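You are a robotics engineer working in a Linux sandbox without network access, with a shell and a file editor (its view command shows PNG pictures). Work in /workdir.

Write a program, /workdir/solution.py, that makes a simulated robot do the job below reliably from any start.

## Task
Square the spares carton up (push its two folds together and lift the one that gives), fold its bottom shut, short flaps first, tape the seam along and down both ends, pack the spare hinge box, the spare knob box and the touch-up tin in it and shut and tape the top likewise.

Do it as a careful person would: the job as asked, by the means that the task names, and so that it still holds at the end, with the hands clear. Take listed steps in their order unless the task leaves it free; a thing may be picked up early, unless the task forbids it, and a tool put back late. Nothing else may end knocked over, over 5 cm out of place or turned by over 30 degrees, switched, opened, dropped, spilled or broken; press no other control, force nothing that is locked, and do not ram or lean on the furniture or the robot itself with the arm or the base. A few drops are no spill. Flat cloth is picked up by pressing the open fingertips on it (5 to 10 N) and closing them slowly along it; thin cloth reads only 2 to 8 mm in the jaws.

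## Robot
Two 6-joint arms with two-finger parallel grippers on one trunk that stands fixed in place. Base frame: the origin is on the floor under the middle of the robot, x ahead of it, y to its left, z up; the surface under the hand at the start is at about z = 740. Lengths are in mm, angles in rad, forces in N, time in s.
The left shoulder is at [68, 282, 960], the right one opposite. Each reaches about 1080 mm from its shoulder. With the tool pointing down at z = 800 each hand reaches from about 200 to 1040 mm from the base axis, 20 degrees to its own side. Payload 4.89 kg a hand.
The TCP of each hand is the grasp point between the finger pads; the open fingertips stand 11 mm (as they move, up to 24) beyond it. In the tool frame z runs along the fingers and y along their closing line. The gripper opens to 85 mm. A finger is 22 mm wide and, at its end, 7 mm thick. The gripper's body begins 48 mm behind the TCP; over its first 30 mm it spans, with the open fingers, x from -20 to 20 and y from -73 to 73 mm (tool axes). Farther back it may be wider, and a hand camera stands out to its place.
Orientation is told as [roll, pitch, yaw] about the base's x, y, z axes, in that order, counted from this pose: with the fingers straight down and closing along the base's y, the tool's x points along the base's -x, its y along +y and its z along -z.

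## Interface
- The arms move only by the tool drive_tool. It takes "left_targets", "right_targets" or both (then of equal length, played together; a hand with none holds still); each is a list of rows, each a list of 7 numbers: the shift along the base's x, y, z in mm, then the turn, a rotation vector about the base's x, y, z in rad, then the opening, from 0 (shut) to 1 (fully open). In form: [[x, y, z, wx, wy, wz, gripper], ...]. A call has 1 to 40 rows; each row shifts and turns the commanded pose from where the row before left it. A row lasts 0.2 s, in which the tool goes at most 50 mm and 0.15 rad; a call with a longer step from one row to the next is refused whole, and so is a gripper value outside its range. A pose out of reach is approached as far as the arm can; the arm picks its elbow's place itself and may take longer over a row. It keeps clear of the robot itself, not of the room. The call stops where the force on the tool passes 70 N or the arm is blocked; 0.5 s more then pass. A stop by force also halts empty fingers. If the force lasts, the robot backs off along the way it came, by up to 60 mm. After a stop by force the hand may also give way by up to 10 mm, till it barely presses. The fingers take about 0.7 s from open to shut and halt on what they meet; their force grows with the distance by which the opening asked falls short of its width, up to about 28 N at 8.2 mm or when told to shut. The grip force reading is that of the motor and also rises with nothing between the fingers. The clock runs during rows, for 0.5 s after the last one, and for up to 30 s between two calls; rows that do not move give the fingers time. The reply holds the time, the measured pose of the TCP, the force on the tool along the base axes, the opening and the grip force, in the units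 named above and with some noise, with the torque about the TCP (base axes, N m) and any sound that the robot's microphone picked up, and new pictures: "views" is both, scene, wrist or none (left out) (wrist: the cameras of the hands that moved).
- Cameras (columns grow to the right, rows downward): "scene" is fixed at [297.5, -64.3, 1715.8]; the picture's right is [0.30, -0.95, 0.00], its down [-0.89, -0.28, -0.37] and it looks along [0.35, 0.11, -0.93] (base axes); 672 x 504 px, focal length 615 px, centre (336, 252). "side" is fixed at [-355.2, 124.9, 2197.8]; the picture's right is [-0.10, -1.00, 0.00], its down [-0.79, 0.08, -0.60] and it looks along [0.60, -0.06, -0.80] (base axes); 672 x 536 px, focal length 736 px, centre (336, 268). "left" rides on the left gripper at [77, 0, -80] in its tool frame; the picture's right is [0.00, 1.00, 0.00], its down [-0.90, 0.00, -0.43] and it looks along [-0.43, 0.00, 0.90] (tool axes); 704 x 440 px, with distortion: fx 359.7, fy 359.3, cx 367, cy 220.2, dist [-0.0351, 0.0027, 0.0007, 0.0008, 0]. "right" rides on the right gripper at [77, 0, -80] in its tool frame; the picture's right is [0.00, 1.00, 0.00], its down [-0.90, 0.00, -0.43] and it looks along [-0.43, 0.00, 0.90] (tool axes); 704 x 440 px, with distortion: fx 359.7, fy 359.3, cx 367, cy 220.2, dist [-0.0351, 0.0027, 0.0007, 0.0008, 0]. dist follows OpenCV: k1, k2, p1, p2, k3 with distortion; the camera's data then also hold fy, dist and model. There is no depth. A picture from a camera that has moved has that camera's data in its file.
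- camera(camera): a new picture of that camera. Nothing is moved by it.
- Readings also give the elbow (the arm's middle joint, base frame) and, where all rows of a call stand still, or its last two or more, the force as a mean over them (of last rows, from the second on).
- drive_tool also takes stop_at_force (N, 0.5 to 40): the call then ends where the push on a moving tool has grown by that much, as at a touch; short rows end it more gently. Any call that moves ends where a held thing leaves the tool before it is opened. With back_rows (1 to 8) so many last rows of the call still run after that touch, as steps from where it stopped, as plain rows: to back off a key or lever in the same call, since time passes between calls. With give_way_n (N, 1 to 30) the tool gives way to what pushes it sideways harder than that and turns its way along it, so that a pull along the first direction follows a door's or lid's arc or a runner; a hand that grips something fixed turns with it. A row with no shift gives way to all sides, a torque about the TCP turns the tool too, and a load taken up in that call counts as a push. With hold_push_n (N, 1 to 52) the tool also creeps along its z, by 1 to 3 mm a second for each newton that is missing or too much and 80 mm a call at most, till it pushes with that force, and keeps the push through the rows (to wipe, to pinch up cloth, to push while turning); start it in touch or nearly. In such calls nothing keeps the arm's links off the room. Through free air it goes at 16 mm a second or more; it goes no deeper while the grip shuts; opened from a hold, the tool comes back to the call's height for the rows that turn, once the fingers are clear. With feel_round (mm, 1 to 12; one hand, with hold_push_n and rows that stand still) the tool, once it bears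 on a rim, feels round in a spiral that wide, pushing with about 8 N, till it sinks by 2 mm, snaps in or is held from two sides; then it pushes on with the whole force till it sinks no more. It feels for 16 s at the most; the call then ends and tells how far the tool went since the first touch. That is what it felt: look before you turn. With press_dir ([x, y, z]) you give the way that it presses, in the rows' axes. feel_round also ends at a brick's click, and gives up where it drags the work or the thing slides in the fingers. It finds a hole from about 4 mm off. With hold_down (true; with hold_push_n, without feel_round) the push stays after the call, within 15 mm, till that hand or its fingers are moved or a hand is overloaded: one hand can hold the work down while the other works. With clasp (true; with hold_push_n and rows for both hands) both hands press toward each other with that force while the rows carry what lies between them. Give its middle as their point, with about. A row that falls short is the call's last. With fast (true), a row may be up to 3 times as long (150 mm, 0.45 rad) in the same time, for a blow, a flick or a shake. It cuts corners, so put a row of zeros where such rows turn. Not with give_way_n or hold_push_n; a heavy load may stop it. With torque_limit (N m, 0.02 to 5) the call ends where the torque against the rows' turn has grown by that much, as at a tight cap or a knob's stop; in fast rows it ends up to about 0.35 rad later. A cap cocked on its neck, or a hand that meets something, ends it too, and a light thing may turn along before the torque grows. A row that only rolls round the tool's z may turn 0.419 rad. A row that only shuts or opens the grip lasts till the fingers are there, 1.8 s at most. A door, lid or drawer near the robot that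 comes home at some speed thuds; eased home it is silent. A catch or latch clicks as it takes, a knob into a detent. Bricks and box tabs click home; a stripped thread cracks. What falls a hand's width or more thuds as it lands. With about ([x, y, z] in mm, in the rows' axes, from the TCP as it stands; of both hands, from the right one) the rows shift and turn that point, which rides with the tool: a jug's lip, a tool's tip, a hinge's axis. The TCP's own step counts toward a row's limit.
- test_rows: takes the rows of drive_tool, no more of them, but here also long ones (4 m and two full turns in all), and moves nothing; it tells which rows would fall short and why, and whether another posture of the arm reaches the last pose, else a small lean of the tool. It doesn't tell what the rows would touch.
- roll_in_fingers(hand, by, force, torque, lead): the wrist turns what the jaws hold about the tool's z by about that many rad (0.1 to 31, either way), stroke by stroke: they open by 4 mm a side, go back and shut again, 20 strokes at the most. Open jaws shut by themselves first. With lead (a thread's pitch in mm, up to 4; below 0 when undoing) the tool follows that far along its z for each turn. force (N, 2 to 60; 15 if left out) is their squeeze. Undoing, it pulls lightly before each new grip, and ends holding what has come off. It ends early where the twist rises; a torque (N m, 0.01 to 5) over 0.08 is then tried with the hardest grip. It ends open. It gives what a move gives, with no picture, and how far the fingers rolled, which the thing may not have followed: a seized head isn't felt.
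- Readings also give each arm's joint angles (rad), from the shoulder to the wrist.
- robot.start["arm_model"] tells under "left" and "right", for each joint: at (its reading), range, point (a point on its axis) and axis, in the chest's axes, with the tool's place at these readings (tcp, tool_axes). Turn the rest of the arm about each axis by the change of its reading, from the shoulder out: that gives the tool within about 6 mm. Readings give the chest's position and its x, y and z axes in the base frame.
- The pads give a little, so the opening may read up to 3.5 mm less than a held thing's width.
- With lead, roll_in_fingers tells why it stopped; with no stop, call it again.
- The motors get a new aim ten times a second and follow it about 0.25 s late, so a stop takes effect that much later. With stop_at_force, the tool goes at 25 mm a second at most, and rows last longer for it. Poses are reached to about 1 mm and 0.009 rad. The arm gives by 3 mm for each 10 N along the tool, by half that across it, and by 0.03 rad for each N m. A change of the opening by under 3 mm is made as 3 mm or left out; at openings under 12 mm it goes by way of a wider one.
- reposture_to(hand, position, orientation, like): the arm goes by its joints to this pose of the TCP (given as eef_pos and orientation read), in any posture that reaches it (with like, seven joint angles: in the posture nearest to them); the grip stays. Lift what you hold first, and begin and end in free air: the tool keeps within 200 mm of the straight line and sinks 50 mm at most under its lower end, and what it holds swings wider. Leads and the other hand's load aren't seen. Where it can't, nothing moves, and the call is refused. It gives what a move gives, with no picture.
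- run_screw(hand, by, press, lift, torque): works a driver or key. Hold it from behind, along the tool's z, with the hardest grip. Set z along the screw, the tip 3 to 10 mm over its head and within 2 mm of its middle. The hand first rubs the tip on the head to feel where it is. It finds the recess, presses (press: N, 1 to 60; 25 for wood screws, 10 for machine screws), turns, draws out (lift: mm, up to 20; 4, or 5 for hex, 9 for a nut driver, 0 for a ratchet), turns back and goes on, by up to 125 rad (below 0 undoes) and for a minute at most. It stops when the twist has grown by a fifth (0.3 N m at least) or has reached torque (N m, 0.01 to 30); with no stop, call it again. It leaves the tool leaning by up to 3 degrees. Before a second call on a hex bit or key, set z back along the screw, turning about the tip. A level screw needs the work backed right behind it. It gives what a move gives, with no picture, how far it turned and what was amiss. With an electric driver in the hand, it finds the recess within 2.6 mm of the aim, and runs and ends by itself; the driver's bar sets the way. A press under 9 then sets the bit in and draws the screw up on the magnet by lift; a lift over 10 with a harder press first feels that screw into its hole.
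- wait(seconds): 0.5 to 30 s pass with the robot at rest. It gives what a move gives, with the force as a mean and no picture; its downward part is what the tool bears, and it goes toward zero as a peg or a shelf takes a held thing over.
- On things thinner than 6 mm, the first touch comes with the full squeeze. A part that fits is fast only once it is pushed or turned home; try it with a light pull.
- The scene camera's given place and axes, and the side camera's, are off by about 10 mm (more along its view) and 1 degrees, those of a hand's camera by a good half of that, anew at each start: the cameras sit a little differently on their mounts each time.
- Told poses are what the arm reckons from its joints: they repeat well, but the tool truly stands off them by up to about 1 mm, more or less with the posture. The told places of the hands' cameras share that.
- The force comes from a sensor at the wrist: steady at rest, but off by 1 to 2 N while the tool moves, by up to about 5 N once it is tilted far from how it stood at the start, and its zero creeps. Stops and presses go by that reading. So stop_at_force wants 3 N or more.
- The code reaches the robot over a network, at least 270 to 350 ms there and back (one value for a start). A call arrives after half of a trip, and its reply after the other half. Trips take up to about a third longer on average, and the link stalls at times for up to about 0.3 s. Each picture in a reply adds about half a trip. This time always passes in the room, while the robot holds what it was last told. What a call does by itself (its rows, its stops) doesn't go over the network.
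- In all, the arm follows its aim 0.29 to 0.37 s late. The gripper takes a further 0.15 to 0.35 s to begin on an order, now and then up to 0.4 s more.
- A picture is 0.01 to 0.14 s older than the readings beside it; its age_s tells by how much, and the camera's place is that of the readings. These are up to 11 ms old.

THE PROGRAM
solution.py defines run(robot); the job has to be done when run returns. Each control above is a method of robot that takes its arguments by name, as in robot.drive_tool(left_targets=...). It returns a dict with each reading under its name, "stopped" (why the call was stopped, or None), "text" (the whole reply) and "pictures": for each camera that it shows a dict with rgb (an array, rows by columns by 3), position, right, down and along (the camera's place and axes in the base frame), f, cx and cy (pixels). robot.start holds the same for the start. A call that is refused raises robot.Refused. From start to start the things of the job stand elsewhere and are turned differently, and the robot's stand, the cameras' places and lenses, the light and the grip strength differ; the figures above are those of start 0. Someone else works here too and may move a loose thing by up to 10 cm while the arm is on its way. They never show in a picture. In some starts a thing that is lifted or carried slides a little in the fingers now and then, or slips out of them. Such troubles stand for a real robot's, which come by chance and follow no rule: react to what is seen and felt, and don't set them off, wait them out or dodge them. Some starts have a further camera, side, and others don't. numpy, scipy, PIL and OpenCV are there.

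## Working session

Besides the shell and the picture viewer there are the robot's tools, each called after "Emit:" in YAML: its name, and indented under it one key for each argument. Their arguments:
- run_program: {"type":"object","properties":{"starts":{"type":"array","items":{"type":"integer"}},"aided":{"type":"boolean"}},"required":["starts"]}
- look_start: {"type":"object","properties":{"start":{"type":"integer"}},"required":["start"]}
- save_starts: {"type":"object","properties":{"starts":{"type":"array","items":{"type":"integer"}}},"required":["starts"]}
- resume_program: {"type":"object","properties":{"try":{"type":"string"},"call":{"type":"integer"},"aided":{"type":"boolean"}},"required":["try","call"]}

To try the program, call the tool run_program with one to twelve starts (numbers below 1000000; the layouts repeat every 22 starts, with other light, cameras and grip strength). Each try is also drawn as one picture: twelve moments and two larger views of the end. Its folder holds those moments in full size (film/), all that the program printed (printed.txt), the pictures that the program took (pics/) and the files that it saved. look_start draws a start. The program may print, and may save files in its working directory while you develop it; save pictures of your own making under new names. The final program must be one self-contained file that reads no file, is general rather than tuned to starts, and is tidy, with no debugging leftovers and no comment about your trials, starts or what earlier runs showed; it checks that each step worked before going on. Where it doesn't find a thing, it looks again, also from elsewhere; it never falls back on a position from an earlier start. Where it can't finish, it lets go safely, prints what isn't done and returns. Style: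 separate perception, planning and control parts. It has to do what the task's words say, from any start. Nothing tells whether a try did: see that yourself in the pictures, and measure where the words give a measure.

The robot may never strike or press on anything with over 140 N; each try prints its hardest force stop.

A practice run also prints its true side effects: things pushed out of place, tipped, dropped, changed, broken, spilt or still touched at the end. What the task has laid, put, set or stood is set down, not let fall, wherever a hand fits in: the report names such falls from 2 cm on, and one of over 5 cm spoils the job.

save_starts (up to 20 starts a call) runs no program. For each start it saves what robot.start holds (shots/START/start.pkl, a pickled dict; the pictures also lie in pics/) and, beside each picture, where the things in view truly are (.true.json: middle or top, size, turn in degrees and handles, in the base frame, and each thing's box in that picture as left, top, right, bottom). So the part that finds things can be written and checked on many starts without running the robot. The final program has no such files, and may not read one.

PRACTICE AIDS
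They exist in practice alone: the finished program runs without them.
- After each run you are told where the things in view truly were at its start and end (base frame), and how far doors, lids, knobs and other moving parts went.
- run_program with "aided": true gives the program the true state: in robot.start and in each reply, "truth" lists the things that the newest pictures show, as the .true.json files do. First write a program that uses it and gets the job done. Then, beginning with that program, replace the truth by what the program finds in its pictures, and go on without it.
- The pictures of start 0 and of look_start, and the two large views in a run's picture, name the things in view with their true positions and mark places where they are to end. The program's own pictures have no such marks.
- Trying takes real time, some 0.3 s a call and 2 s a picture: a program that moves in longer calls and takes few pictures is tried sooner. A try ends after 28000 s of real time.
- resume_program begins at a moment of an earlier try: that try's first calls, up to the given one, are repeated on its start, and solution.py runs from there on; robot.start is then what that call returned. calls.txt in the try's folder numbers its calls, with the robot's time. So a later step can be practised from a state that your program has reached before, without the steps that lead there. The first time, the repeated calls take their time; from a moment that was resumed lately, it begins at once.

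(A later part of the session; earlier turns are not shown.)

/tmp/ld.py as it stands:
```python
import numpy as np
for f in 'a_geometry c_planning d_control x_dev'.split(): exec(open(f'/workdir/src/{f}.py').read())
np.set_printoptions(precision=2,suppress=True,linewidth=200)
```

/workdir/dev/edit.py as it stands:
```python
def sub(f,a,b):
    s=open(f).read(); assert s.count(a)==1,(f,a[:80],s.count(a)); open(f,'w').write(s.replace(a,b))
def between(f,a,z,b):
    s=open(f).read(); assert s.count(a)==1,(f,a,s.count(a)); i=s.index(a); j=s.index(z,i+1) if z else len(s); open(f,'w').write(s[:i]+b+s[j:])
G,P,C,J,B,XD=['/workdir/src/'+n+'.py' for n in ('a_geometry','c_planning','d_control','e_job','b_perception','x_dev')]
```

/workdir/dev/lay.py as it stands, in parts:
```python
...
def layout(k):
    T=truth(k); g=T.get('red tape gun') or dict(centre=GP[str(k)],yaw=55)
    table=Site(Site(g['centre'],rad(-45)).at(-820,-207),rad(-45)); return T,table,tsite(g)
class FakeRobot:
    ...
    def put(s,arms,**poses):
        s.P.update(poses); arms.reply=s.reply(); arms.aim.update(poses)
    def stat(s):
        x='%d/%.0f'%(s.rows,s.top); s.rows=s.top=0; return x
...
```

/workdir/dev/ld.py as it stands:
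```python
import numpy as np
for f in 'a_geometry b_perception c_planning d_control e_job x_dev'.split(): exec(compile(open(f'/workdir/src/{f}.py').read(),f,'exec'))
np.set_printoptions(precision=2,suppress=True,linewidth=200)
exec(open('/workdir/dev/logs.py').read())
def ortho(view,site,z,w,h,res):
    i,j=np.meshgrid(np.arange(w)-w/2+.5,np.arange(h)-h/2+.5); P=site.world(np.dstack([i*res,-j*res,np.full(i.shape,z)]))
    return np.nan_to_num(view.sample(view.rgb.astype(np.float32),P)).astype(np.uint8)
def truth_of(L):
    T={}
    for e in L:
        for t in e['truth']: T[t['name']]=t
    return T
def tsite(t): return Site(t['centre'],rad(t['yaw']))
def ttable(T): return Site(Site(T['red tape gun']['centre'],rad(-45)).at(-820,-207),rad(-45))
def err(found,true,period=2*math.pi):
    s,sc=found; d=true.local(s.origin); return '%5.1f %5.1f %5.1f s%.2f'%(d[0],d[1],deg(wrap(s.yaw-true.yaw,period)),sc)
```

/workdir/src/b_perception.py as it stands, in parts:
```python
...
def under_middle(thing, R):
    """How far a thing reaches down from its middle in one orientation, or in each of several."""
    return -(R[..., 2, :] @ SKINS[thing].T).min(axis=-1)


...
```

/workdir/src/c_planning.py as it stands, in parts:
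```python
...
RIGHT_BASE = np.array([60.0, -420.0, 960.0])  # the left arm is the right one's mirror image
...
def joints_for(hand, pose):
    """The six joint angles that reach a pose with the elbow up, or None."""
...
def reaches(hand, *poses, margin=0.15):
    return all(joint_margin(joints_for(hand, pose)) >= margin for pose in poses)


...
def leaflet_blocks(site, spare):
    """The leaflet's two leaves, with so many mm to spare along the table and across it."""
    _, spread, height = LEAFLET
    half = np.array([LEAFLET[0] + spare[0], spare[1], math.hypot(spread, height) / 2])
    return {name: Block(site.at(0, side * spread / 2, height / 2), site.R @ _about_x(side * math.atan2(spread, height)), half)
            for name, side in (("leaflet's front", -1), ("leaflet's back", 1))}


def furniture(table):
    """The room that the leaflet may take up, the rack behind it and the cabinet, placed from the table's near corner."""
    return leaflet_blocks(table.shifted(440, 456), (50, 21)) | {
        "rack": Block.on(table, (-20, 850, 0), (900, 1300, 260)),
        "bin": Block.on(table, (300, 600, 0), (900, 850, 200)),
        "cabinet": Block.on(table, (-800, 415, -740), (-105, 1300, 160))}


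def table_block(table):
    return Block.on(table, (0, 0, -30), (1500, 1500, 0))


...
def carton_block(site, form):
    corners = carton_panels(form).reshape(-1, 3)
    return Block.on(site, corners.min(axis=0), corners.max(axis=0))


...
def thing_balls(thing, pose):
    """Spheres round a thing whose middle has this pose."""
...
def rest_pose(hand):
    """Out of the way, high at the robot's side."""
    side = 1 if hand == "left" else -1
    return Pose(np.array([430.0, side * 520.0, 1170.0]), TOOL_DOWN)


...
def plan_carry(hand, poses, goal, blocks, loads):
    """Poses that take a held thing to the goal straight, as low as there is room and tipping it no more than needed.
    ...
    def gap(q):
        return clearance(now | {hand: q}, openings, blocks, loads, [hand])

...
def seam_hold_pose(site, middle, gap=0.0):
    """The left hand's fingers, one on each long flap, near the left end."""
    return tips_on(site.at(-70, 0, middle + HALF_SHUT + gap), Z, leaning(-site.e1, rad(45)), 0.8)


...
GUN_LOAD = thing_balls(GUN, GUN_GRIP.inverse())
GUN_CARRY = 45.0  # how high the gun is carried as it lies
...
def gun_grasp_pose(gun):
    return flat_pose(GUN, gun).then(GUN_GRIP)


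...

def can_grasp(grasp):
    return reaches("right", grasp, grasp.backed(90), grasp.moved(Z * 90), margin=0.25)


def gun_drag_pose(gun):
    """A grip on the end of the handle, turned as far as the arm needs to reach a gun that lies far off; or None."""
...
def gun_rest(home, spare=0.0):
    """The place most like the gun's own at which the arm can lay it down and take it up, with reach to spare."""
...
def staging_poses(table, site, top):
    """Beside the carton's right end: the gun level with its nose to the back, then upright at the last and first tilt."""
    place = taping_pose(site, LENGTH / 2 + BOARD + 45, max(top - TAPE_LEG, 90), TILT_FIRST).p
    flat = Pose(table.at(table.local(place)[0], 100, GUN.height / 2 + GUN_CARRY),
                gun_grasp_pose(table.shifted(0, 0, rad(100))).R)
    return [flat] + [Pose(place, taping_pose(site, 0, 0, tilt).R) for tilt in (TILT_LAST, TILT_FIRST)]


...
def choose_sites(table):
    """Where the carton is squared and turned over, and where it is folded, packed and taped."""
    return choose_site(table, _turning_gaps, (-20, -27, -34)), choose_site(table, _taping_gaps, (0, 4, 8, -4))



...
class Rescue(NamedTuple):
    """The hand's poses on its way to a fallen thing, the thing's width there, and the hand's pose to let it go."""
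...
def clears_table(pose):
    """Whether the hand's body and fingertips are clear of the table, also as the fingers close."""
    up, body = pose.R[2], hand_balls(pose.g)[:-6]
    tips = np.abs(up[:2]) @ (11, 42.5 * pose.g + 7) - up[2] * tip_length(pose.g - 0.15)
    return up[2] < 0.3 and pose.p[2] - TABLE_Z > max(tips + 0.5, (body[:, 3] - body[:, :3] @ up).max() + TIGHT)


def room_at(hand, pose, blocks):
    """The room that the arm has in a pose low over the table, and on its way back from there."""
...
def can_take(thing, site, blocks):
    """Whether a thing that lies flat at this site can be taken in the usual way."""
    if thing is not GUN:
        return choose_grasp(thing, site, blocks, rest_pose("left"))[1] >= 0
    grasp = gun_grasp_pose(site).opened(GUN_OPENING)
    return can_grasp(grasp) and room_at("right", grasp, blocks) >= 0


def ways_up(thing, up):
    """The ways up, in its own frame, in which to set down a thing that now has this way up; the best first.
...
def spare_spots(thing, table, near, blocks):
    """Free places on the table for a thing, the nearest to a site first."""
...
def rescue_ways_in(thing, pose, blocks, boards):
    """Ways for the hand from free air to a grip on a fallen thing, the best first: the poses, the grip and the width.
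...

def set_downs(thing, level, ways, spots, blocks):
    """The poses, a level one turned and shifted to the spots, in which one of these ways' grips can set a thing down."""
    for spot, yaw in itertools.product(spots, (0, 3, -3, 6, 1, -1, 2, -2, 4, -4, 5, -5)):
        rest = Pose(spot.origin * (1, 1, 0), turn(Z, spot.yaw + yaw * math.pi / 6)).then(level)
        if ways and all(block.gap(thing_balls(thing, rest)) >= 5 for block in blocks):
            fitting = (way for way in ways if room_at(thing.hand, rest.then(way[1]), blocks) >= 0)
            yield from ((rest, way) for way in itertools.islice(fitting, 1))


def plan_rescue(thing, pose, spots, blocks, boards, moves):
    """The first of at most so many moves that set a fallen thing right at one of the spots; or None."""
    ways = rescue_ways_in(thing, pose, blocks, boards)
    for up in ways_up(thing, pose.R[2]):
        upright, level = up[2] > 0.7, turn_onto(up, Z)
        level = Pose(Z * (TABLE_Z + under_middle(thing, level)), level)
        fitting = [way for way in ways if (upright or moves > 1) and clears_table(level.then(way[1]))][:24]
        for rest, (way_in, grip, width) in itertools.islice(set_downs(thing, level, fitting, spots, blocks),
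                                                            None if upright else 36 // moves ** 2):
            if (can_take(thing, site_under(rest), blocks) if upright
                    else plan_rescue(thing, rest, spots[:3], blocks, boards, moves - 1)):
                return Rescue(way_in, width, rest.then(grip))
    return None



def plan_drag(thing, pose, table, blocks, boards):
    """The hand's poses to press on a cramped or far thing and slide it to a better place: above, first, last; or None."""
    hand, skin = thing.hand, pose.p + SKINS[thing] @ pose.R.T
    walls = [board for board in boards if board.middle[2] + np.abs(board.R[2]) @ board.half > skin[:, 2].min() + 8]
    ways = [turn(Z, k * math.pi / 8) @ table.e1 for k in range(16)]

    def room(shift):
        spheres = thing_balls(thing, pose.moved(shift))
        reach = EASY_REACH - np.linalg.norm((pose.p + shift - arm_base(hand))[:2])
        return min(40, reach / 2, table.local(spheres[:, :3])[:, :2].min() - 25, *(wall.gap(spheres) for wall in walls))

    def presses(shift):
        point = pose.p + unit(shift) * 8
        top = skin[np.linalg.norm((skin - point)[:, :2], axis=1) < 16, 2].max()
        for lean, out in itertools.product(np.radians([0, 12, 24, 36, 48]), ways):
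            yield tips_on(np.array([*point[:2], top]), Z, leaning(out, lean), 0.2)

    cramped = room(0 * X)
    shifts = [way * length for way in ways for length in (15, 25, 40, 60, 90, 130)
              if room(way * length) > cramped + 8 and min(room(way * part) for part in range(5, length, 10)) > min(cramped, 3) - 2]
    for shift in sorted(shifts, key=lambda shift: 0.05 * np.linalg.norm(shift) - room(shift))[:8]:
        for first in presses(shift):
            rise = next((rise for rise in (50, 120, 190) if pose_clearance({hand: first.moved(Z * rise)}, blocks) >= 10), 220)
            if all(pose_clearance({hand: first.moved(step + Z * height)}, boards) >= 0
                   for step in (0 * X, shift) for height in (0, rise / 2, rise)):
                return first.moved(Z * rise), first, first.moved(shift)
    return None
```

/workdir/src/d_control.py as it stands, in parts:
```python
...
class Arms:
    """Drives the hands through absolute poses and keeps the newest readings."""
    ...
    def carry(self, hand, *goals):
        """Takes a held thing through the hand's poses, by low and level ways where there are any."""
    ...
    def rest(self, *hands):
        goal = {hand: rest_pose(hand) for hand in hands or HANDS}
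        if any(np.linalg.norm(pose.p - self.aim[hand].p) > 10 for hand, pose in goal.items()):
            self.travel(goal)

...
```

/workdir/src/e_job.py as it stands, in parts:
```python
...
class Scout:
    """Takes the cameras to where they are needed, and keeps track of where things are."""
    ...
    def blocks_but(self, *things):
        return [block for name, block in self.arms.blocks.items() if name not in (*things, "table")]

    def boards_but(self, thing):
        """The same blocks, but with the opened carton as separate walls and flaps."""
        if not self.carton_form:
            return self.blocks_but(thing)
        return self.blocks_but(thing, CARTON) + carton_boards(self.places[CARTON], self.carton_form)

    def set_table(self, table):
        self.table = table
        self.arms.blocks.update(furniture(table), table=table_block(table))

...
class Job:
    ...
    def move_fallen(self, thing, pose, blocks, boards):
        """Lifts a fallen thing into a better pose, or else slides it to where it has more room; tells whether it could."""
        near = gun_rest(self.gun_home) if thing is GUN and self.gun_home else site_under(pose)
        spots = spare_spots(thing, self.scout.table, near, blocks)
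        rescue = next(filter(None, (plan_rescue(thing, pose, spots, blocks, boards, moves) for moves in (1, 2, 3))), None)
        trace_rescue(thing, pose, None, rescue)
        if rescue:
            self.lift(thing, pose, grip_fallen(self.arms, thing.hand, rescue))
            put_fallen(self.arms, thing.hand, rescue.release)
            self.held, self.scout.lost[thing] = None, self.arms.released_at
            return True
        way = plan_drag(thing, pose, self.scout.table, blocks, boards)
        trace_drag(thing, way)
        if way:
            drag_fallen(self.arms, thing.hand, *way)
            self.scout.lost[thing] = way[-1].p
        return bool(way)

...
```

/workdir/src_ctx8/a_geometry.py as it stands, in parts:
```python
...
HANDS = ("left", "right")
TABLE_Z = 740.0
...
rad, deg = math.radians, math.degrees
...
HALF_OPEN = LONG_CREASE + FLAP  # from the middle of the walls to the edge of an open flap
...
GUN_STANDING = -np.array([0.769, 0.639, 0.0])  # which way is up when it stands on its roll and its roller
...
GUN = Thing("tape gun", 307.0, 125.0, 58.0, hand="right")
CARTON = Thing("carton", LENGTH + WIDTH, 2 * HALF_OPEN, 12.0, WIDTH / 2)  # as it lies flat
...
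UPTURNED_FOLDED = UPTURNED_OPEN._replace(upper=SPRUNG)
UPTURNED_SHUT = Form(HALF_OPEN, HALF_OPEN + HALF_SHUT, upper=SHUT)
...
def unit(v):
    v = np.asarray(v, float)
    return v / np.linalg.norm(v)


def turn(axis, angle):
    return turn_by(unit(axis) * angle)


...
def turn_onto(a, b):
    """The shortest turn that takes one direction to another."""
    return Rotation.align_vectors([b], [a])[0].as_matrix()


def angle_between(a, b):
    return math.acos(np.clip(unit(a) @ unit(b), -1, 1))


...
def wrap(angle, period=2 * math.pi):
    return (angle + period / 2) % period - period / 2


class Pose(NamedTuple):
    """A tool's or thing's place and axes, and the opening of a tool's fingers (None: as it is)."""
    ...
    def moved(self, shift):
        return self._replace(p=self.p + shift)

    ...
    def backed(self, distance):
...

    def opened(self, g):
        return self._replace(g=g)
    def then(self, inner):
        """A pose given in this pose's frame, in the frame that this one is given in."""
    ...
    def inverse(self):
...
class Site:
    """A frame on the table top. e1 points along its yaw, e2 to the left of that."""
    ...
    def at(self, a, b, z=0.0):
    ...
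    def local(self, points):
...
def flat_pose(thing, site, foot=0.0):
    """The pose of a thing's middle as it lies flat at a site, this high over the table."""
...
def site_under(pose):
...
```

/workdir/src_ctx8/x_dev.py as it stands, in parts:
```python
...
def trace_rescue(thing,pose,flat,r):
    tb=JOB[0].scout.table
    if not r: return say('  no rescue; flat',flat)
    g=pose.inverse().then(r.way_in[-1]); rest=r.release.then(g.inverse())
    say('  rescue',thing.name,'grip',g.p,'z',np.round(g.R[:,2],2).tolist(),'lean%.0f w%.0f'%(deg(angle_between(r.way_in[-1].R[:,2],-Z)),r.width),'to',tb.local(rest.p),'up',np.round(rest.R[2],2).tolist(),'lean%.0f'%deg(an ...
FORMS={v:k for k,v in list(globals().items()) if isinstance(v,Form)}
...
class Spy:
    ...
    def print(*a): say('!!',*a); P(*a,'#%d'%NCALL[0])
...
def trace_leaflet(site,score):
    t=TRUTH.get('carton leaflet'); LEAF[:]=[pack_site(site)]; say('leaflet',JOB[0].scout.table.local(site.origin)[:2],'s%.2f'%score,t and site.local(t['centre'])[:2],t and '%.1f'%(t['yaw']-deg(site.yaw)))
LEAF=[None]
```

```bash
cd /workdir && cat > /tmp/t12.py <<'E'
exec(open('/workdir/dev/lay.py').read())
import sys
def chain(thing,pose,sc,r,arms,gun):
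    out=''; table=sc.table
    for k in range(6):
        t0=time.time(); near=gun_rest(gun); bl=sc.blocks_but(thing); bo=sc.boards_but(thing); h=thing.hand
        flat=pose.R[2,2]>0.7
        if flat and can_take(thing,site_under(pose),bl):
            try:
                g=gun_grasp_pose(site_under(pose)); r.put(arms,left=seam_hold_pose(sc.places[CARTON],HALF_OPEN),right=g.moved(Z*GUN_CARRY).opened(0)); arms.loads[h]=GUN_LOAD
                arms.carry(h,staging_poses(table,sc.places[CARTON],190)[0]); out+=' take '+r.stat()
            except Trouble as e: out+=' TROUBLE %s'%e
            del arms.loads[h]; return out+' OK'
        res=next(filter(None,(plan_rescue(thing,pose,spare_spots(thing,sc.table,near,bl),bl,bo,m) for m in (1,2,3))),None)
        if not res:
            way=plan_drag(thing,pose,table,bl,bo)
            if not way: return out+' NONE %.0fs'%(time.time()-t0)+(' dragpose' if flat and gun_drag_pose(site_under(pose)) else '')
            d=way[2].p-way[1].p; out+=' | drag%s %.0fs'%(np.int_(d@table.R)[:2],time.time()-t0); pose=pose.moved(d); continue
        g=res.way_in[-1]; rest=res.release.then(pose.inverse().then(g).inverse())
        r.put(arms,left=rest_pose('left').opened(1),right=rest_pose('right').opened(1)); r.put(arms,**{h:g.moved(Z*max(res.way_in[0].p[2]-g.p[2]-25,55))})
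        arms.loads[h]=thing_balls(thing,g.inverse().then(pose)); d='lean%.0f w%.0f'%(deg(angle_between(g.R[:,2],-Z)),res.width)
        try: arms.carry(h,res.release.moved(Z*70))
        except Trouble as e: d+=' TROUBLE %s'%e
        del arms.loads[h]; out+=' | '+d+' '+r.stat()+' %.0fs'%(time.time()-t0)
        pose=flat_pose(GUN,site_under(rest)) if rest.R[2,2]>.7 else rest
    return out+' LOOP'
for k in map(int,sys.argv[1:]):
    rng=np.random.default_rng(k)
    T,table,gun=layout(k); r=FakeRobot(); arms=Arms(r); sc=Scout(arms,None); sc.set_table(table); A,Bs=choose_sites(table)
    arms.blocks.update(leaflet_blocks(tsite(T["carton leaflet"]),(6,8)))
    sc.places[CARTON]=Bs; sc.carton_form=UPTURNED_SHUT; arms.blocks[CARTON]=carton_block(Bs,UPTURNED_SHUT); s_c=table.local(Bs.origin)[0]
    for name,up in [('flat',Z)]*6+[('flip',-Z)]*3+[('E3',GUN_STANDING),('E1',unit((.117,.99,0))),('E2',unit((.33,-.94,0)))]:
        yaw=rng.uniform(0,6.28); R=turn(Z,yaw)@turn_onto(up+1e-4,Z); xy=(rng.uniform(s_c+290,s_c+600),rng.uniform(70,260)); pose=Pose(table.at(*xy,under_middle(GUN,R)),R)
        print(k,name,np.int_(xy),'%.0f'%deg(wrap(yaw)),'far%.0f'%np.linalg.norm((pose.p-RIGHT_BASE)[:2]),chain(GUN,pose,sc,r,arms,gun),flush=True)
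E
(timeout 560 python3 /tmp/t12.py 3 0 6 > /tmp/o1 2>&1 & timeout 560 python3 /tmp/t12.py 2 11 17 > /tmp/o2 2>&1; wait); cat /tmp/o1 /tmp/o2 | cut -c1-200
```

```text
3 flat [623 222] 31 far830  take 8/74 OK
<NOLEVEL>3 flat [579 152] -151 far748  | lean11 w23 21/122 1s take 57/254 OK
<NOLEVEL>3 flat [599 209] 172 far805  | lean0 w23 27/124 0s take 57/254 OK
3 flat [671 168] 41 far823  take 9/74 OK
3 flat [731 210] 155 far896  | lean11 w23 19/122 0s take 11/74 OK
3 flat [638 193] -16 far818  | lean23 w23 15/118 0s take 15/74 OK
<NOLEVEL>3 flip [640  70] -109 far734  | lean11 w23 18/212 2s | lean50 w54 14/157 1s take 59/430 OK
3 flip [642 129] -10 far776  | lean45 w23 20/212 1s | lean57 w23 18/201 0s take 15/74 OK
<NOLEVEL>3 flip [731 159] -39 far861  | lean11 w23 69/439 2s | lean57 w23 18/201 0s take 15/74 OK
<NOLEVEL>3 E3 [559 204] -82 far776  | lean5 w54 16/186 1s take 59/430 OK
3 E1 [578 195] 135 far781  | lean5 w54 19/192 1s take 15/74 OK
<NOLEVEL>3 E2 [614 189] -25 far799  | lean3 w54 15/185 0s take 51/430 OK
<NOLEVEL>0 flat [733  77] -131 far766  | lean23 w23 30/179 0s take 12/74 OK
0 flat [902 243] 6 far1002  | lean45 w23 12/101 0s take 12/74 OK
0 flat [876 173] -142 far932  | lean22 w23 28/118 0s take 10/74 OK
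0 flat [902  70] -24 far880  | lean45 w23 16/101 0s take 12/74 OK
0 flat [660 208] -51 far831  | lean11 w23 41/122 0s take 12/74 OK
0 flat [917 172] 63 far961  take 15/74 OK
0 flip [781  75] 108 far796  | lean45 w23 21/212 1s | lean57 w23 18/201 0s take 12/74 OK
0 flip [857 192] 45 far935  | lean34 w23 18/212 1s | lean57 w23 18/201 1s take 12/74 OK
<NOLEVEL>0 flip [768 259] -139 far932  | lean22 w23 66/449 1s | lean57 w23 18/201 1s take 12/74 OK
<NOLEVEL>0 E3 [862 193] -7 far938  | lean50 w23 55/430 1s take 8/74 OK
0 E1 [770  95] -112 far804  | lean29 w54 30/182 1s take 12/74 OK
<NOLEVEL><NOLEVEL>0 E2 [812 128] -100 far857  | lean3 w54 49/265 1s take 61/430 OK
Traceback (most recent call last):
  File "/tmp/t12.py", line 30, in <module>
    arms.blocks.update(leaflet_blocks(tsite(T["carton leaflet"]),(6,8)))
                                            ~^^^^^^^^^^^^^^^^^^
KeyError: 'carton leaflet'
2 flat [682 224] 94 far872  | lean23 w23 10/118 1s take 14/74 OK
2 flat [776 208] 33 far921  take 11/74 OK
2 flat [607 122] 68 far745  take 6/74 OK
<NOLEVEL>2 flat [764  98] -123 far836  | lean11 w23 32/121 0s take 13/74 OK
2 flat [797 150] 156 far896  | lean11 w23 19/122 0s take 12/74 OK
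2 flat [889 199] -132 far998  | drag[-120  -49] 0s | lean11 w23 30/122 0s take 12/74 OK
2 flip [648 135] 141 far781  | lean45 w23 24/212 1s | lean57 w23 18/201 1s take 14/74 OK
<NOLEVEL>2 flip [866 217] -176 far992  | drag[-120  -49] 1s | lean34 w23 25/212 1s | lean57 w23 18/201 1s take 14/74 OK
2 flip [876 159] 114 far961  | lean45 w23 21/212 1s | lean57 w23 18/201 1s take 14/74 OK
<NOLEVEL>2 E3 [623  89] -110 far730  | lean5 w54 15/186 1s take 52/431 OK
<NOLEVEL>2 E1 [864 199] 73 far978  | lean63 w54 74/144 1s take 13/74 OK
<NOLEVEL>2 E2 [789 147] -54 far888  | lean8 w54 14/184 0s take 58/254 OK
11 flat [784 184] 46 far876  take 11/74 OK
11 flat [675 246] 10 far856  | lean45 w23 11/101 0s take 12/74 OK
11 flat [670 250] 25 far856  take 9/74 OK
11 flat [744 167] -136 far836  | lean0 w23 29/124 0s take 12/74 OK
<NOLEVEL>11 flat [715  96] -121 far764  | lean23 w23 31/179 0s take 12/74 OK
<NOLEVEL>11 flat [837 167] -76 far901  take 52/430 OK
<NOLEVEL>11 flip [800 256] -66 far940  | lean22 w23 48/392 1s | lean65 w23 18/197 1s take 12/74 OK
11 flip [801 161] 74 far871  | lean45 w23 18/212 1s | lean57 w23 18/201 0s take 12/74 OK
11 flip [813 114] 127 far847  | lean45 w23 22/212 1s | lean57 w23 18/201 0s take 12/74 OK
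<NOLEVEL>11 E3 [898  94] -71 far899  | lean5 w54 13/186 1s take 54/430 OK
11 E1 [715  85] 168 far757  | lean7 w54 27/189 1s take 11/74 OK
11 E2 [763  98] -38 far799  | lean53 w54 17/153 0s take 10/74 OK
Traceback (most recent call last):
  File "/tmp/t12.py", line 30, in <module>
    arms.blocks.update(leaflet_blocks(tsite(T["carton leaflet"]),(6,8)))
                                            ~^^^^^^^^^^^^^^^^^^
KeyError: 'carton leaflet'
```

```bash
cd /workdir && cat > /tmp/t13.py <<'E'
exec(open('/workdir/dev/lay.py').read())
for k in (3,0,9,12):
    T,table,gun=layout(k); A,Bs=choose_sites(table); bl=list(furniture(table).values())+[table_block(table),carton_block(Bs,UPTURNED_FOLDED)]
    st=staging_poses(table,Bs,190)[0]
    for xy in ((820,207),(700,150)):
        print(k,xy,end=': ')
        for yaw in range(-180,180,20):
            s=Site(table.at(*xy),rad(55+yaw)); g=gun_grasp_pose(s)
            if not can_take(GUN,s,bl[:-2]+bl[-1:]): print('%d:-'%yaw,end=' '); continue
            ok=[plan_carry('right',dict(left=l,right=g.moved(Z*45).opened(0)),st,bl,{'right':GUN_LOAD}) for l in (seam_hold_pose(Bs,HALF_OPEN),rest_pose('left').opened(1))]
            print('%d:%s(%.1f)'%(yaw,''.join('L' if o else 'x' for o in ok),joints_for('right',g)[5]),end=' ')
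        print()
E
python3 /tmp/t13.py
```

```text
3 (820, 207): -180:- -160:- -140:- -120:xx(-2.2) -100:xx(-2.6) -80:- -60:- -40:LL(2.7) -20:LL(2.3) 0:LL(1.8) 20:- 40:- 60:- 80:- 100:- 120:- 140:- 160:- 
3 (700, 150): -180:- -160:- -140:- -120:- -100:- -80:- -60:- -40:LL(2.7) -20:LL(2.2) 0:LL(1.7) 20:LL(1.2) 40:- 60:- 80:- 100:- 120:- 140:- 160:- 
0 (820, 207): -180:- -160:- -140:- -120:- -100:- -80:- -60:- -40:- -20:LL(2.5) 0:LL(2.0) 20:LL(1.5) 40:- 60:- 80:- 100:- 120:- 140:- 160:- 
0 (700, 150): -180:- -160:- -140:- -120:- -100:- -80:- -60:- -40:- -20:LL(2.5) 0:LL(2.0) 20:LL(1.5) 40:LL(1.1) 60:- 80:- 100:- 120:- 140:- 160:- 
9 (820, 207): -180:- -160:- -140:- -120:xx(-2.1) -100:xx(-2.6) -80:- -60:- -40:LL(2.7) -20:LL(2.3) 0:LL(1.8) 20:- 40:- 60:- 80:- 100:- 120:- 140:- 160:- 
9 (700, 150): -180:- -160:- -140:xx(-1.5) -120:- -100:- -80:- -60:- -40:LL(2.7) -20:LL(2.3) 0:LL(1.8) 20:LL(1.3) 40:- 60:- 80:- 100:- 120:- 140:- 160:- 
12 (820, 207): -180:- -160:- -140:- -120:- -100:- -80:- -60:- -40:- -20:LL(2.4) 0:- 20:- 40:- 60:- 80:- 100:- 120:- 140:- 160:- 
12 (700, 150): -180:- -160:- -140:- -120:xx(-1.9) -100:- -80:- -60:- -40:- -20:LL(2.5) 0:LL(2.0) 20:LL(1.5) 40:- 60:- 80:- 100:- 120:- 140:- 160:- 
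```

```bash
cd /workdir && cat > /tmp/e3.py <<'E'
exec(open('/workdir/dev/edit.py').read())
sub(P,'''def can_grasp(grasp):
    return reaches("right", grasp, grasp.backed(90), grasp.moved(Z * 90), margin=0.25)
''','''def can_grasp(grasp):
    """Whether the right arm reaches a grip on the tape gun, with its wrist rolled the same way as for taping."""
    return reaches("right", grasp, grasp.backed(90), grasp.moved(Z * 90), margin=0.25) and joints_for("right", grasp)[5] > 0
''')
sub(P,'''def set_downs(thing, level, ways, spots, blocks):
    """The poses, a level one turned and shifted to the spots, in which one of these ways' grips can set a thing down."""
''','''def has_level_way(thing, grip, start, goal):
    """Whether the arm can turn a thing that it holds with this grip straight from one pose to another."""
    poses = {hand: rest_pose(hand).opened(1.0) for hand in HANDS} | {thing.hand: start.then(grip).moved(Z * 70)}
    return plan_carry(thing.hand, poses, goal.then(grip).moved(Z * 70), [], {}) is not None


def set_downs(thing, pose, level, ways, spots, blocks):
    """The poses, a level one turned and shifted to the spots, in which one of these ways' grips can set a thing down."""
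''')
sub(P,'''            fitting = (way for way in ways if room_at(thing.hand, rest.then(way[1]), blocks) >= 0)
''','''            fitting = (way for way in ways if room_at(thing.hand, rest.then(way[1]), blocks) >= 0
                       and has_level_way(thing, way[1], pose, rest))
''')
sub(P,'set_downs(thing, level, fitting, spots, blocks),','set_downs(thing, pose, level, fitting, spots, blocks),')
E
python3 /tmp/e3.py; sed -i 's/^    arms.blocks.update(leaflet/    if "carton leaflet" in T: arms.blocks.update(leaflet/' /tmp/t12.py; (timeout 570 python3 /tmp/t12.py 3 0 6 9 > /tmp/o1 2>&1 & timeout 570 python3 /tmp/t12.py 2 11 17 12 > /tmp/o2 2>&1; wait); cat /tmp/o1 /tmp/o2 | wc -l;  cat /tmp/o1 /tmp/o2 | grep -v "^[0-9].* [0-9]s take [0-9]*/74 OK" | grep -v "^[0-9].*  take [0-9]*/74 OK" | cut -c1-200
```

```text
93
<NOLEVEL>6 flat [572 199] -117 far836  | lean0 w23 61/436 1s take 15/74 OK
<clear [100]>6 flat [486 231] 44 far825  take 14/174 OK
6 flip [604 189] -54 far845  | drag[ 10 -10] 10s NONE 11s
9 flip [836 257] -78 far1030  | drag[-91 -91] 0s | drag[-60   0] 9s | drag[-83  34] 9s | lean0 w23 28/120 9s | lean45 w23 19/212 1s | lean57 w23 18/201 0s LOOP
<NOLEVEL>17 flip [722 146] -29 far908  | drag[-60   0] 5s | drag[-55  22] 6s | lean0 w23 30/120 13s | lean45 w23 21/212 7s | lean57 w23 18/201 0s take 18/74 OK
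17 E2 [674 195] 85 far913  | drag[-120  -49] 1s | lean31 w54 16/174 16s take 8/74 OK
```

```bash
cd /workdir && cat > /tmp/e4.py <<'E'
exec(open('/workdir/dev/edit.py').read())
between(P,'def set_downs(','def plan_drag(','''def set_downs(thing, level, ways, spots, blocks):
    """The poses, a level one turned and shifted to the spots, each with the ways whose grips can set a thing down so."""
    def fitting(rest):
        return (way for way in ways if room_at(thing.hand, rest.then(way[1]), blocks) >= 0)

    for spot, yaw in itertools.product(spots, (0, 3, -3, 6, 1, -1, 2, -2, 4, -4, 5, -5)):
        rest = Pose(spot.origin * (1, 1, 0), turn(Z, spot.yaw + yaw * math.pi / 6)).then(level)
        if ways and all(block.gap(thing_balls(thing, rest)) >= 5 for block in blocks):
            yield rest, fitting(rest)


def rescue_within(moves, straight, thing, pose, spots, blocks, boards):
    """The first of at most so many moves, all straight ones if so asked, that set a fallen thing right; or None."""
    ways = rescue_ways_in(thing, pose, blocks, boards)
    for up in ways_up(thing, pose.R[2]):
        upright, level = up[2] > 0.7, turn_onto(up, Z)
        level = Pose(Z * (TABLE_Z + under_middle(thing, level)), level)
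        usable = [way for way in ways if (upright or moves > 1) and clears_table(level.then(way[1]))][:24]
        options = ((rest, way) for rest, fitting in set_downs(thing, level, usable, spots, blocks)
                   for way in itertools.islice(
                       (way for way in fitting if not straight or has_straight_way(thing, way[1], pose, rest)), 1))
        for rest, (way_in, grip, width) in itertools.islice(options, None if upright else 36 // moves ** 2):
            if (can_take(thing, site_under(rest), blocks) if upright
                    else rescue_within(moves - 1, straight, thing, rest, spots[:3], blocks, boards)):
                return Rescue(way_in, width, rest.then(grip))
    return None


def plan_rescue(thing, pose, spots, blocks, boards):
    """The first move of the simplest way to set a fallen thing right at one of the spots; or None."""
    rescues = (rescue_within(moves, straight, thing, pose, spots, blocks, boards)
               for straight in (True, False) for moves in (1, 2, 3))
    return next(filter(None, rescues), None)


''')
sub(P,'def has_level_way(','def has_straight_way(')
sub(J,'''        rescue = next(filter(None, (plan_rescue(thing, pose, spots, blocks, boards, moves) for moves in (1, 2, 3))), None)
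''','''        rescue = plan_rescue(thing, pose, spots, blocks, boards)
''')
for f in ('/tmp/t12.py','/tmp/t8.py'):
    s=open(f).read()
    import re
    s=re.sub(r"res=next\(filter\(None,\((plan_rescue\(.*),m\) for m in \(1,2,3\)\)\),None\)",r"res=\1)",s); open(f,'w').write(s)
E
python3 /tmp/e4.py; (timeout 570 python3 /tmp/t12.py 6 9 17 > /tmp/o1 2>&1 & timeout 570 python3 /tmp/t8.py 0 12 > /tmp/o2 2>&1; wait); cat /tmp/o1 | grep -v "^[0-9].* [0-9]s take [0-9]*/74 OK" | grep -v "^[0-9].*  take [0-9]*/74 OK" | cut -c1-200; cut -c1-220 /tmp/o2
```

```text
<NOLEVEL>6 flat [572 199] -117 far836  | lean0 w23 61/436 1s take 15/74 OK
<clear [100]>6 flat [486 231] 44 far825  take 14/174 OK
<NOLEVEL>6 flip [604 189] -54 far845  | lean22 w23 50/300 12s | lean57 w23 18/201 1s take 18/74 OK
<NOLEVEL>9 flip [836 257] -78 far1030  | drag[-91 -91] 1s | lean22 w23 65/441 9s | lean57 w23 18/201 1s take 16/74 OK
<NOLEVEL>9 flip [812 204] -42 far977  | drag[-120  -49] 1s | lean22 w23 46/300 11s | lean57 w23 18/201 0s take 16/74 OK
<NOLEVEL>17 flip [722 146] -29 far908  | lean22 w23 TROUBLE no free way for the arms 0/0 7s | lean57 w23 18/201 1s take 18/74 OK
17 E2 [674 195] 85 far913  | drag[-120  -49] 1s | lean31 w54 16/174 16s take 8/74 OK
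0 flat [791 131]  | lean0 w23 -> [819 206] up[0. 0. 1.] lean0 23/124 1s
0 flip [683 153]  | lean11 w23 -> [819 206] up[-0.8 -0.6  0. ] lean81 27/212 2s | lean50 w23 -> [819 206] up[0. 0. 1.] lean56 18/231 0s
0 flip [699 163]  | lean22 w23 -> [820 207] up[-0.8 -0.6  0. ] lean73 32/212 2s | lean50 w23 -> [819 207] up[0. 0. 1.] lean56 18/231 0s
0 E3 [758 163]  | lean45 w23 -> [819 207] up[0. 0. 1.] lean68 19/237 0s
0 E3 [764 144]  | lean57 w23 -> [819 206] up[0. 0. 1.] lean45 21/201 1s
0 E1 [652 152]  | lean18 w54 -> [839 149] up[0.1 0.5 0.9] lean62 22/181 2s
0 E2 [674 180]  | lean31 w54 -> [630 209] up[ 0.2 -0.5  0.9] lean65 16/174 5s
0 hinge box [0. 1. 0.] out [-100  185]  | lean0 w40 -> [130 250] up[0.  0.7 0.7] lean47 13/152 1s
0 hinge box [-0. -0. -1.] out [-20 165]  NONE 1s
0  knob box [1. 0. 0.] out [-209  200]  | lean11 w52 -> [ 89 289] up[0.3 0.  1. ] lean64 17/136 1s
0 ch-up tin [1. 0. 0.] out [-225  195]  | lean11 w52 -> [ 89 289] up[0.5 0.  0.9] lean49 15/109 2s
0 ch-up tin [-0. -0. -1.] out [-57 178]  | lean0 w52 -> [169 249] up[ 0.  0. -1.] lean0 25/221 17s | lean34 w52 -> [169 249] up[1. 0. 0.] lean56 41/215 4s | lean0 w52 -> [169 249] up[0.7 0.  0.7] lean47 11/95 1s
0 hinge box [0. 0. 1.] in [ 3 -2]  | lean11 w54 -> [130 130] up[0. 0. 1.] lean11 17/220 1s
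0 hinge box [0. 1. 0.] in [22 23]  | lean0 w40 -> [129 169] up[0.  0.7 0.7] lean47 18/236 0s
0  knob box [-0. -0. -1.] in [-34  32]  | lean23 w52 -> [130 170] up[-1.  0.  0.] lean68 28/257 1s | lean22 w52 -> [129 169] up[0. 0. 1.] lean68 18/133 1s
0 ch-up tin [1. 0. 0.] in [ 1 27]  | lean0 w42 -> [170 130] up[0.7 0.  0.7] lean47 18/233 1s
0 ch-up tin [1. 0. 0.] in [60 23]  NONE 4s
0 ch-up tin [0. 0. 1.] in [-58  35]  | lean11 w52 -> [170 129] up[0. 0. 1.] lean11 22/223 1s
12 flat [478 188]  | lean45 w23 -> [808 194] up[0. 0. 1.] lean45 16/101 0s
12 flip [756 157]  NONE 1s
12 flip [452 171]  | lean22 w23 -> [808 194] up[-0.8 -0.6  0. ] lean73 20/212 8s | lean65 w23 -> [808 194] up[-0.8 -0.6  0. ] lean65 18/235 1s | lean45 w23 -> [808 194] up[0. 0. 1.] lean68 18/237 0s
12 E3 [742 142]  NONE 234s
12 E3 [673 184]  | lean57 w23 -> [808 194] up[0. 0. 1.] lean45 18/201 0s
12 E1 [502 158]  | lean18 w54 -> [808 194] up[0.1 0.5 0.9] lean62 17/181 0s
12 E2 [597 167]  | lean53 w54 -> [699 149] up[ 0.2 -0.5  0.9] lean73 16/153 1s
12 hinge box [0. 1. 0.] out [ 21 167]  | lean0 w40 -> [ 90 330] up[0.  0.7 0.7] lean47 13/172 0s
12 hinge box [-0. -0. -1.] out [ 54 157]  NONE 1s
12  knob box [1. 0. 0.] out [ 34 150]  | lean0 w52 -> [ 89 329] up[0.5 0.  0.9] lean60 18/177 0s
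12 ch-up tin [1. 0. 0.] out [-75 178]  | lean34 w52 -> [ 89 289] up[0. 0. 1.] lean56 28/101 1s
12 ch-up tin [-0. -0. -1.] out [-27 161]  | lean34 w52 -> [129 290] up[1. 0. 0.] lean56 19/152 3s | lean0 w52 -> [129 290] up[0.5 0.  0.9] lean60 13/155 1s
12 hinge box [0. 0. 1.] in [-52  -6]  NONE 1s
12 hinge box [0. 1. 0.] in [-33  -6]  | lean0 w40 -> [ 89 329] up[0.  0.7 0.7] lean47 16/236 0s
<NOLEVEL>12  knob box [-0. -0. -1.] in [ 19 -11]  | lean23 w52 -> [409  89] up[-1.  0.  0.] lean68 33/297 1s | lean11 w40 -> [409  89] up[-0.5  0.   0.9] lean61 13/136 0s
12 ch-up tin [1. 0. 0.] in [27 -7]  | lean0 w52 -> [129 290] up[0.5 0.  0.9] lean60 42/219 1s
12 ch-up tin [1. 0. 0.] in [25 35]  | lean0 w42 -> [129 289] up[1. 0. 0.] lean0 28/226 2s | lean23 w52 -> [129 290] up[0.3 0.  1. ] lean52 25/226 1s
<NOLEVEL>12 ch-up tin [0. 0. 1.] in [  8 -36]  | lean22 w52 -> [370 169] up[0. 0. 1.] lean22 18/300 1s
```

```bash
cd /workdir && cat dev/final.py dev/lint.py b.sh dev/g1.py; python3 dev/final.py && python3 dev/lint.py solution.py; awk 'length>120' solution.py | wc -l; awk 'length>124 {print FILENAME": "FNR": "$0}' src/[a-e]_*.py | grep -v trace
```

```text
import re
s=''.join(open(f'/workdir/src/{n}.py').read() for n in 'a_geometry b_perception c_planning d_control e_job'.split())
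s=''.join(l for l in s.splitlines(True) if not re.match(r'\s*(trace\w*|note_roll)\(',l))
s=s.replace('site, score = sighting = ','site, score = ')
s=re.sub(r'\n+(# ={80,}\n#.*\n# ={80,}\n)',lambda m:'\n\n\n'+m.group(1),s).replace('import Rotation\n\n\n#','import Rotation\n\n#')
open('/workdir/solution.py','w').write(s.rstrip()+'\n'); compile(s,'s','exec')
import ast,sys,builtins
src=open(sys.argv[1]).read(); tree=ast.parse(src)
defined=set(dir(builtins)); used={}
for n in ast.walk(tree):
    if isinstance(n,(ast.FunctionDef,ast.ClassDef)): defined.add(n.name)
    elif isinstance(n,ast.arg): defined.add(n.arg)
    elif isinstance(n,ast.alias): defined.add((n.asname or n.name).split('.')[0])
    elif isinstance(n,ast.ExceptHandler) and n.name: defined.add(n.name)
    elif isinstance(n,ast.Name):
        if isinstance(n.ctx,ast.Store): defined.add(n.id)
        else: used[n.id]=n.lineno
print('undefined',{k:v for k,v in used.items() if k not in defined})
attrs={n.attr for n in ast.walk(tree) if isinstance(n,ast.Attribute)}
print('unused',sorted(k for k in defined-set(dir(builtins)) if k not in used and k not in attrs))
print('long lines',[i+1 for i,l in enumerate(src.split('\n')) if len(l)>124], 'lines',src.count('\n'))
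#!/bin/bash
cd /workdir; cat src/a_geometry.py src/b_perception.py src/c_planning.py src/d_control.py src/e_job.py "$@" > solution.py; python3 -m py_compile solution.py
PEEK=False
undefined {}
unused ['_', '__init__', 'deg', 'run']
long lines [314, 643, 644, 734, 926, 977, 1397, 1398, 1625, 1628, 2440] lines 2764
36
src/b_perception.py: 77:         self.K = np.array([[picture["f"], 0, picture["cx"]], [0, picture.get("fy", picture["f"]), picture["cy"]], [0, 0, 1]])
src/b_perception.py: 407:     rows = [(*(middle + out * radius + Z * z), *out) for out in ring(radius) for z in _spread(-height / 2, height / 2, step)]
src/b_perception.py: 408:     rows += [(*(middle + out * r + up * height / 2), *up) for r in _spread(0, radius, step) for out in ring(r) for up in (Z, -Z)]
src/b_perception.py: 498:                 verdict, free = np.moveaxis(np.nan_to_num(view.sample(np.dstack([view.tint(tint, blur), depths]), points)), 2, 0)
src/c_planning.py: 116:     return {name: Block(site.at(0, side * spread / 2, height / 2), site.R @ _about_x(side * math.atan2(spread, height)), half)
src/c_planning.py: 167:     arms = {hand: arm_balls(hand, q, openings[hand], (loads or {}).get(hand)) for hand, q in joints.items() if q is not None}
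src/c_planning.py: 587:     spots = {"left": [(110, 150, 320, 90), (200, 90, 400, 30), (290, 20, 290, 0), (410, 40, 300, -60), (300, 170, 400, -90)],
src/c_planning.py: 588:              "right": [(660, 100, 320, -45), (470, 170, 420, -90), (450, 10, 290, 0), (270, 110, 340, 30), (360, 70, 400, 90)]}
src/c_planning.py: 816:               if room(way * length) > cramped + 8 and min(room(way * part) for part in range(5, length, 10)) > min(cramped, 3) - 2]
src/c_planning.py: 819:             rise = next((rise for rise in (50, 120, 190) if pose_clearance({hand: first.moved(Z * rise)}, blocks) >= 10), 220)
src/e_job.py: 247:             self.arms.travel({hand: first_free(hand, end_view_poses(hand, site, tallest, higher), blocks) for hand in hands})
```

```bash
cd /workdir && awk 'length>120 && length<=124 {print FILENAME": "FNR": "$0}' src/[a-e]_*.py | grep -v trace
```

```text
src/b_perception.py: 37:     detail = cv2.GaussianBlur(np.abs(cv2.GaussianBlur(light, (0, 0), 0.8) - cv2.GaussianBlur(light, (0, 0), 3)), (0, 0), 2)
src/b_perception.py: 237:     return joined(line(tint, (x0, y0, z), (x1, y0, z), -Y, counts[0]), line(tint, (x0, y1, z), (x1, y1, z), Y, counts[0]),
src/b_perception.py: 238:                   line(tint, (x0, y0, z), (x0, y1, z), -X, counts[1]), line(tint, (x1, y0, z), (x1, y1, z), X, counts[1]))
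src/b_perception.py: 301:         points = np.stack([x + c * a - s * b, y + s * a + c * b, np.broadcast_to(TABLE_Z + z, (len(x), len(z)))], axis=-1)
src/b_perception.py: 485:             depths = np.min([np.full(len(rays), 5000), *(block.depths(view.position, rays) for block in blocks)], axis=0)
src/b_perception.py: 548:         for keep, step, thinning, rounds in ((60, 9, 6, 6), (20, 6, 4, 8), (8, 3.5, 2, 12), (3, 2, 1, 16), (1, 1, 1, 16)):
src/c_planning.py: 121:     """The room that the leaflet may take up, the rack behind it and the cabinet, placed from the table's near corner."""
src/c_planning.py: 267:         path = [Pose(a + (b - a) * t, turn(Z, angle * t) @ turn_by(tip * t) @ start.R) for t in np.linspace(0, 1, count)]
src/c_planning.py: 269:         if all(q is not None and gap(q) >= needed for q in joints) and np.abs(np.diff(joints[1:-1], axis=0)).max() < 0.5:
src/c_planning.py: 392:     return reaches("right", grasp, grasp.backed(90), grasp.moved(Z * 90), margin=0.25) and joints_for("right", grasp)[5] > 0
src/c_planning.py: 451:     """Beside the carton's right end: the gun level with its nose to the back, then upright at the last and first tilt."""
src/c_planning.py: 485:                 key=lambda place: room(place) - np.linalg.norm(turn_between(hand_now.R, item_grasp_pose(place, item).R)))
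src/c_planning.py: 536:     """Over how many of the other items at these sites an item has to be carried, now or later, if it is parked first."""
src/c_planning.py: 750:             strain = 5 * angle_between(grasp.R[:, 2], -Z) + 0.1 * np.linalg.norm(grip.p) + 0.3 * (pose.p[2] - grasp.p[2])
src/c_planning.py: 763:     """The poses, a level one turned and shifted to the spots, each with the ways whose grips can set a thing down so."""
src/c_planning.py: 798:     """The hand's poses to press on a cramped or far thing and slide it to a better place: above, first, last; or None."""
src/d_control.py: 290:     arms.move([clasp_poses(start.towards(site, k / 6), form.middle + 8, CARRY_SWING, (-depth, -depth)) for k in range(7)],
src/d_control.py: 306:     arms.move([short_flap_poses(site, middle, angle, 3) for angle in np.linspace(reached, min(reached, 50), 6)], step=15)
src/d_control.py: 359:         arms.move([{"left": pose} for pose in (way_down[0], way_over[-1]) if pose.p[2] > arms.aim["left"].p[2]], step=20)
src/d_control.py: 491:         """Moves in or out at the present station until the roller pushes with about this force; on an edge, only out."""
src/e_job.py: 233:         return score >= FAINT * SHAPES[item].enough and is_packed(item, flat_pose(item, site, foot), self.places[CARTON])
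src/e_job.py: 474:         """Notes where a lost thing lies if it can stay so; else moves it to a better place or pose, to be seen again."""
src/e_job.py: 478:             for item in (HINGE_BOX, KNOB_BOX) if thing is KNOB_BOX else (thing,):  # the one shows that the other bears it
src/e_job.py: 481:         flat = angle_between(pose.R[:, 2], Z) < rad(8) and foot_height(thing, pose) < 6 and not scout.over_carton(pose.p)
src/e_job.py: 495:         """Lifts a fallen thing into a better pose, or else slides it to where it has more room; tells whether it could."""
```

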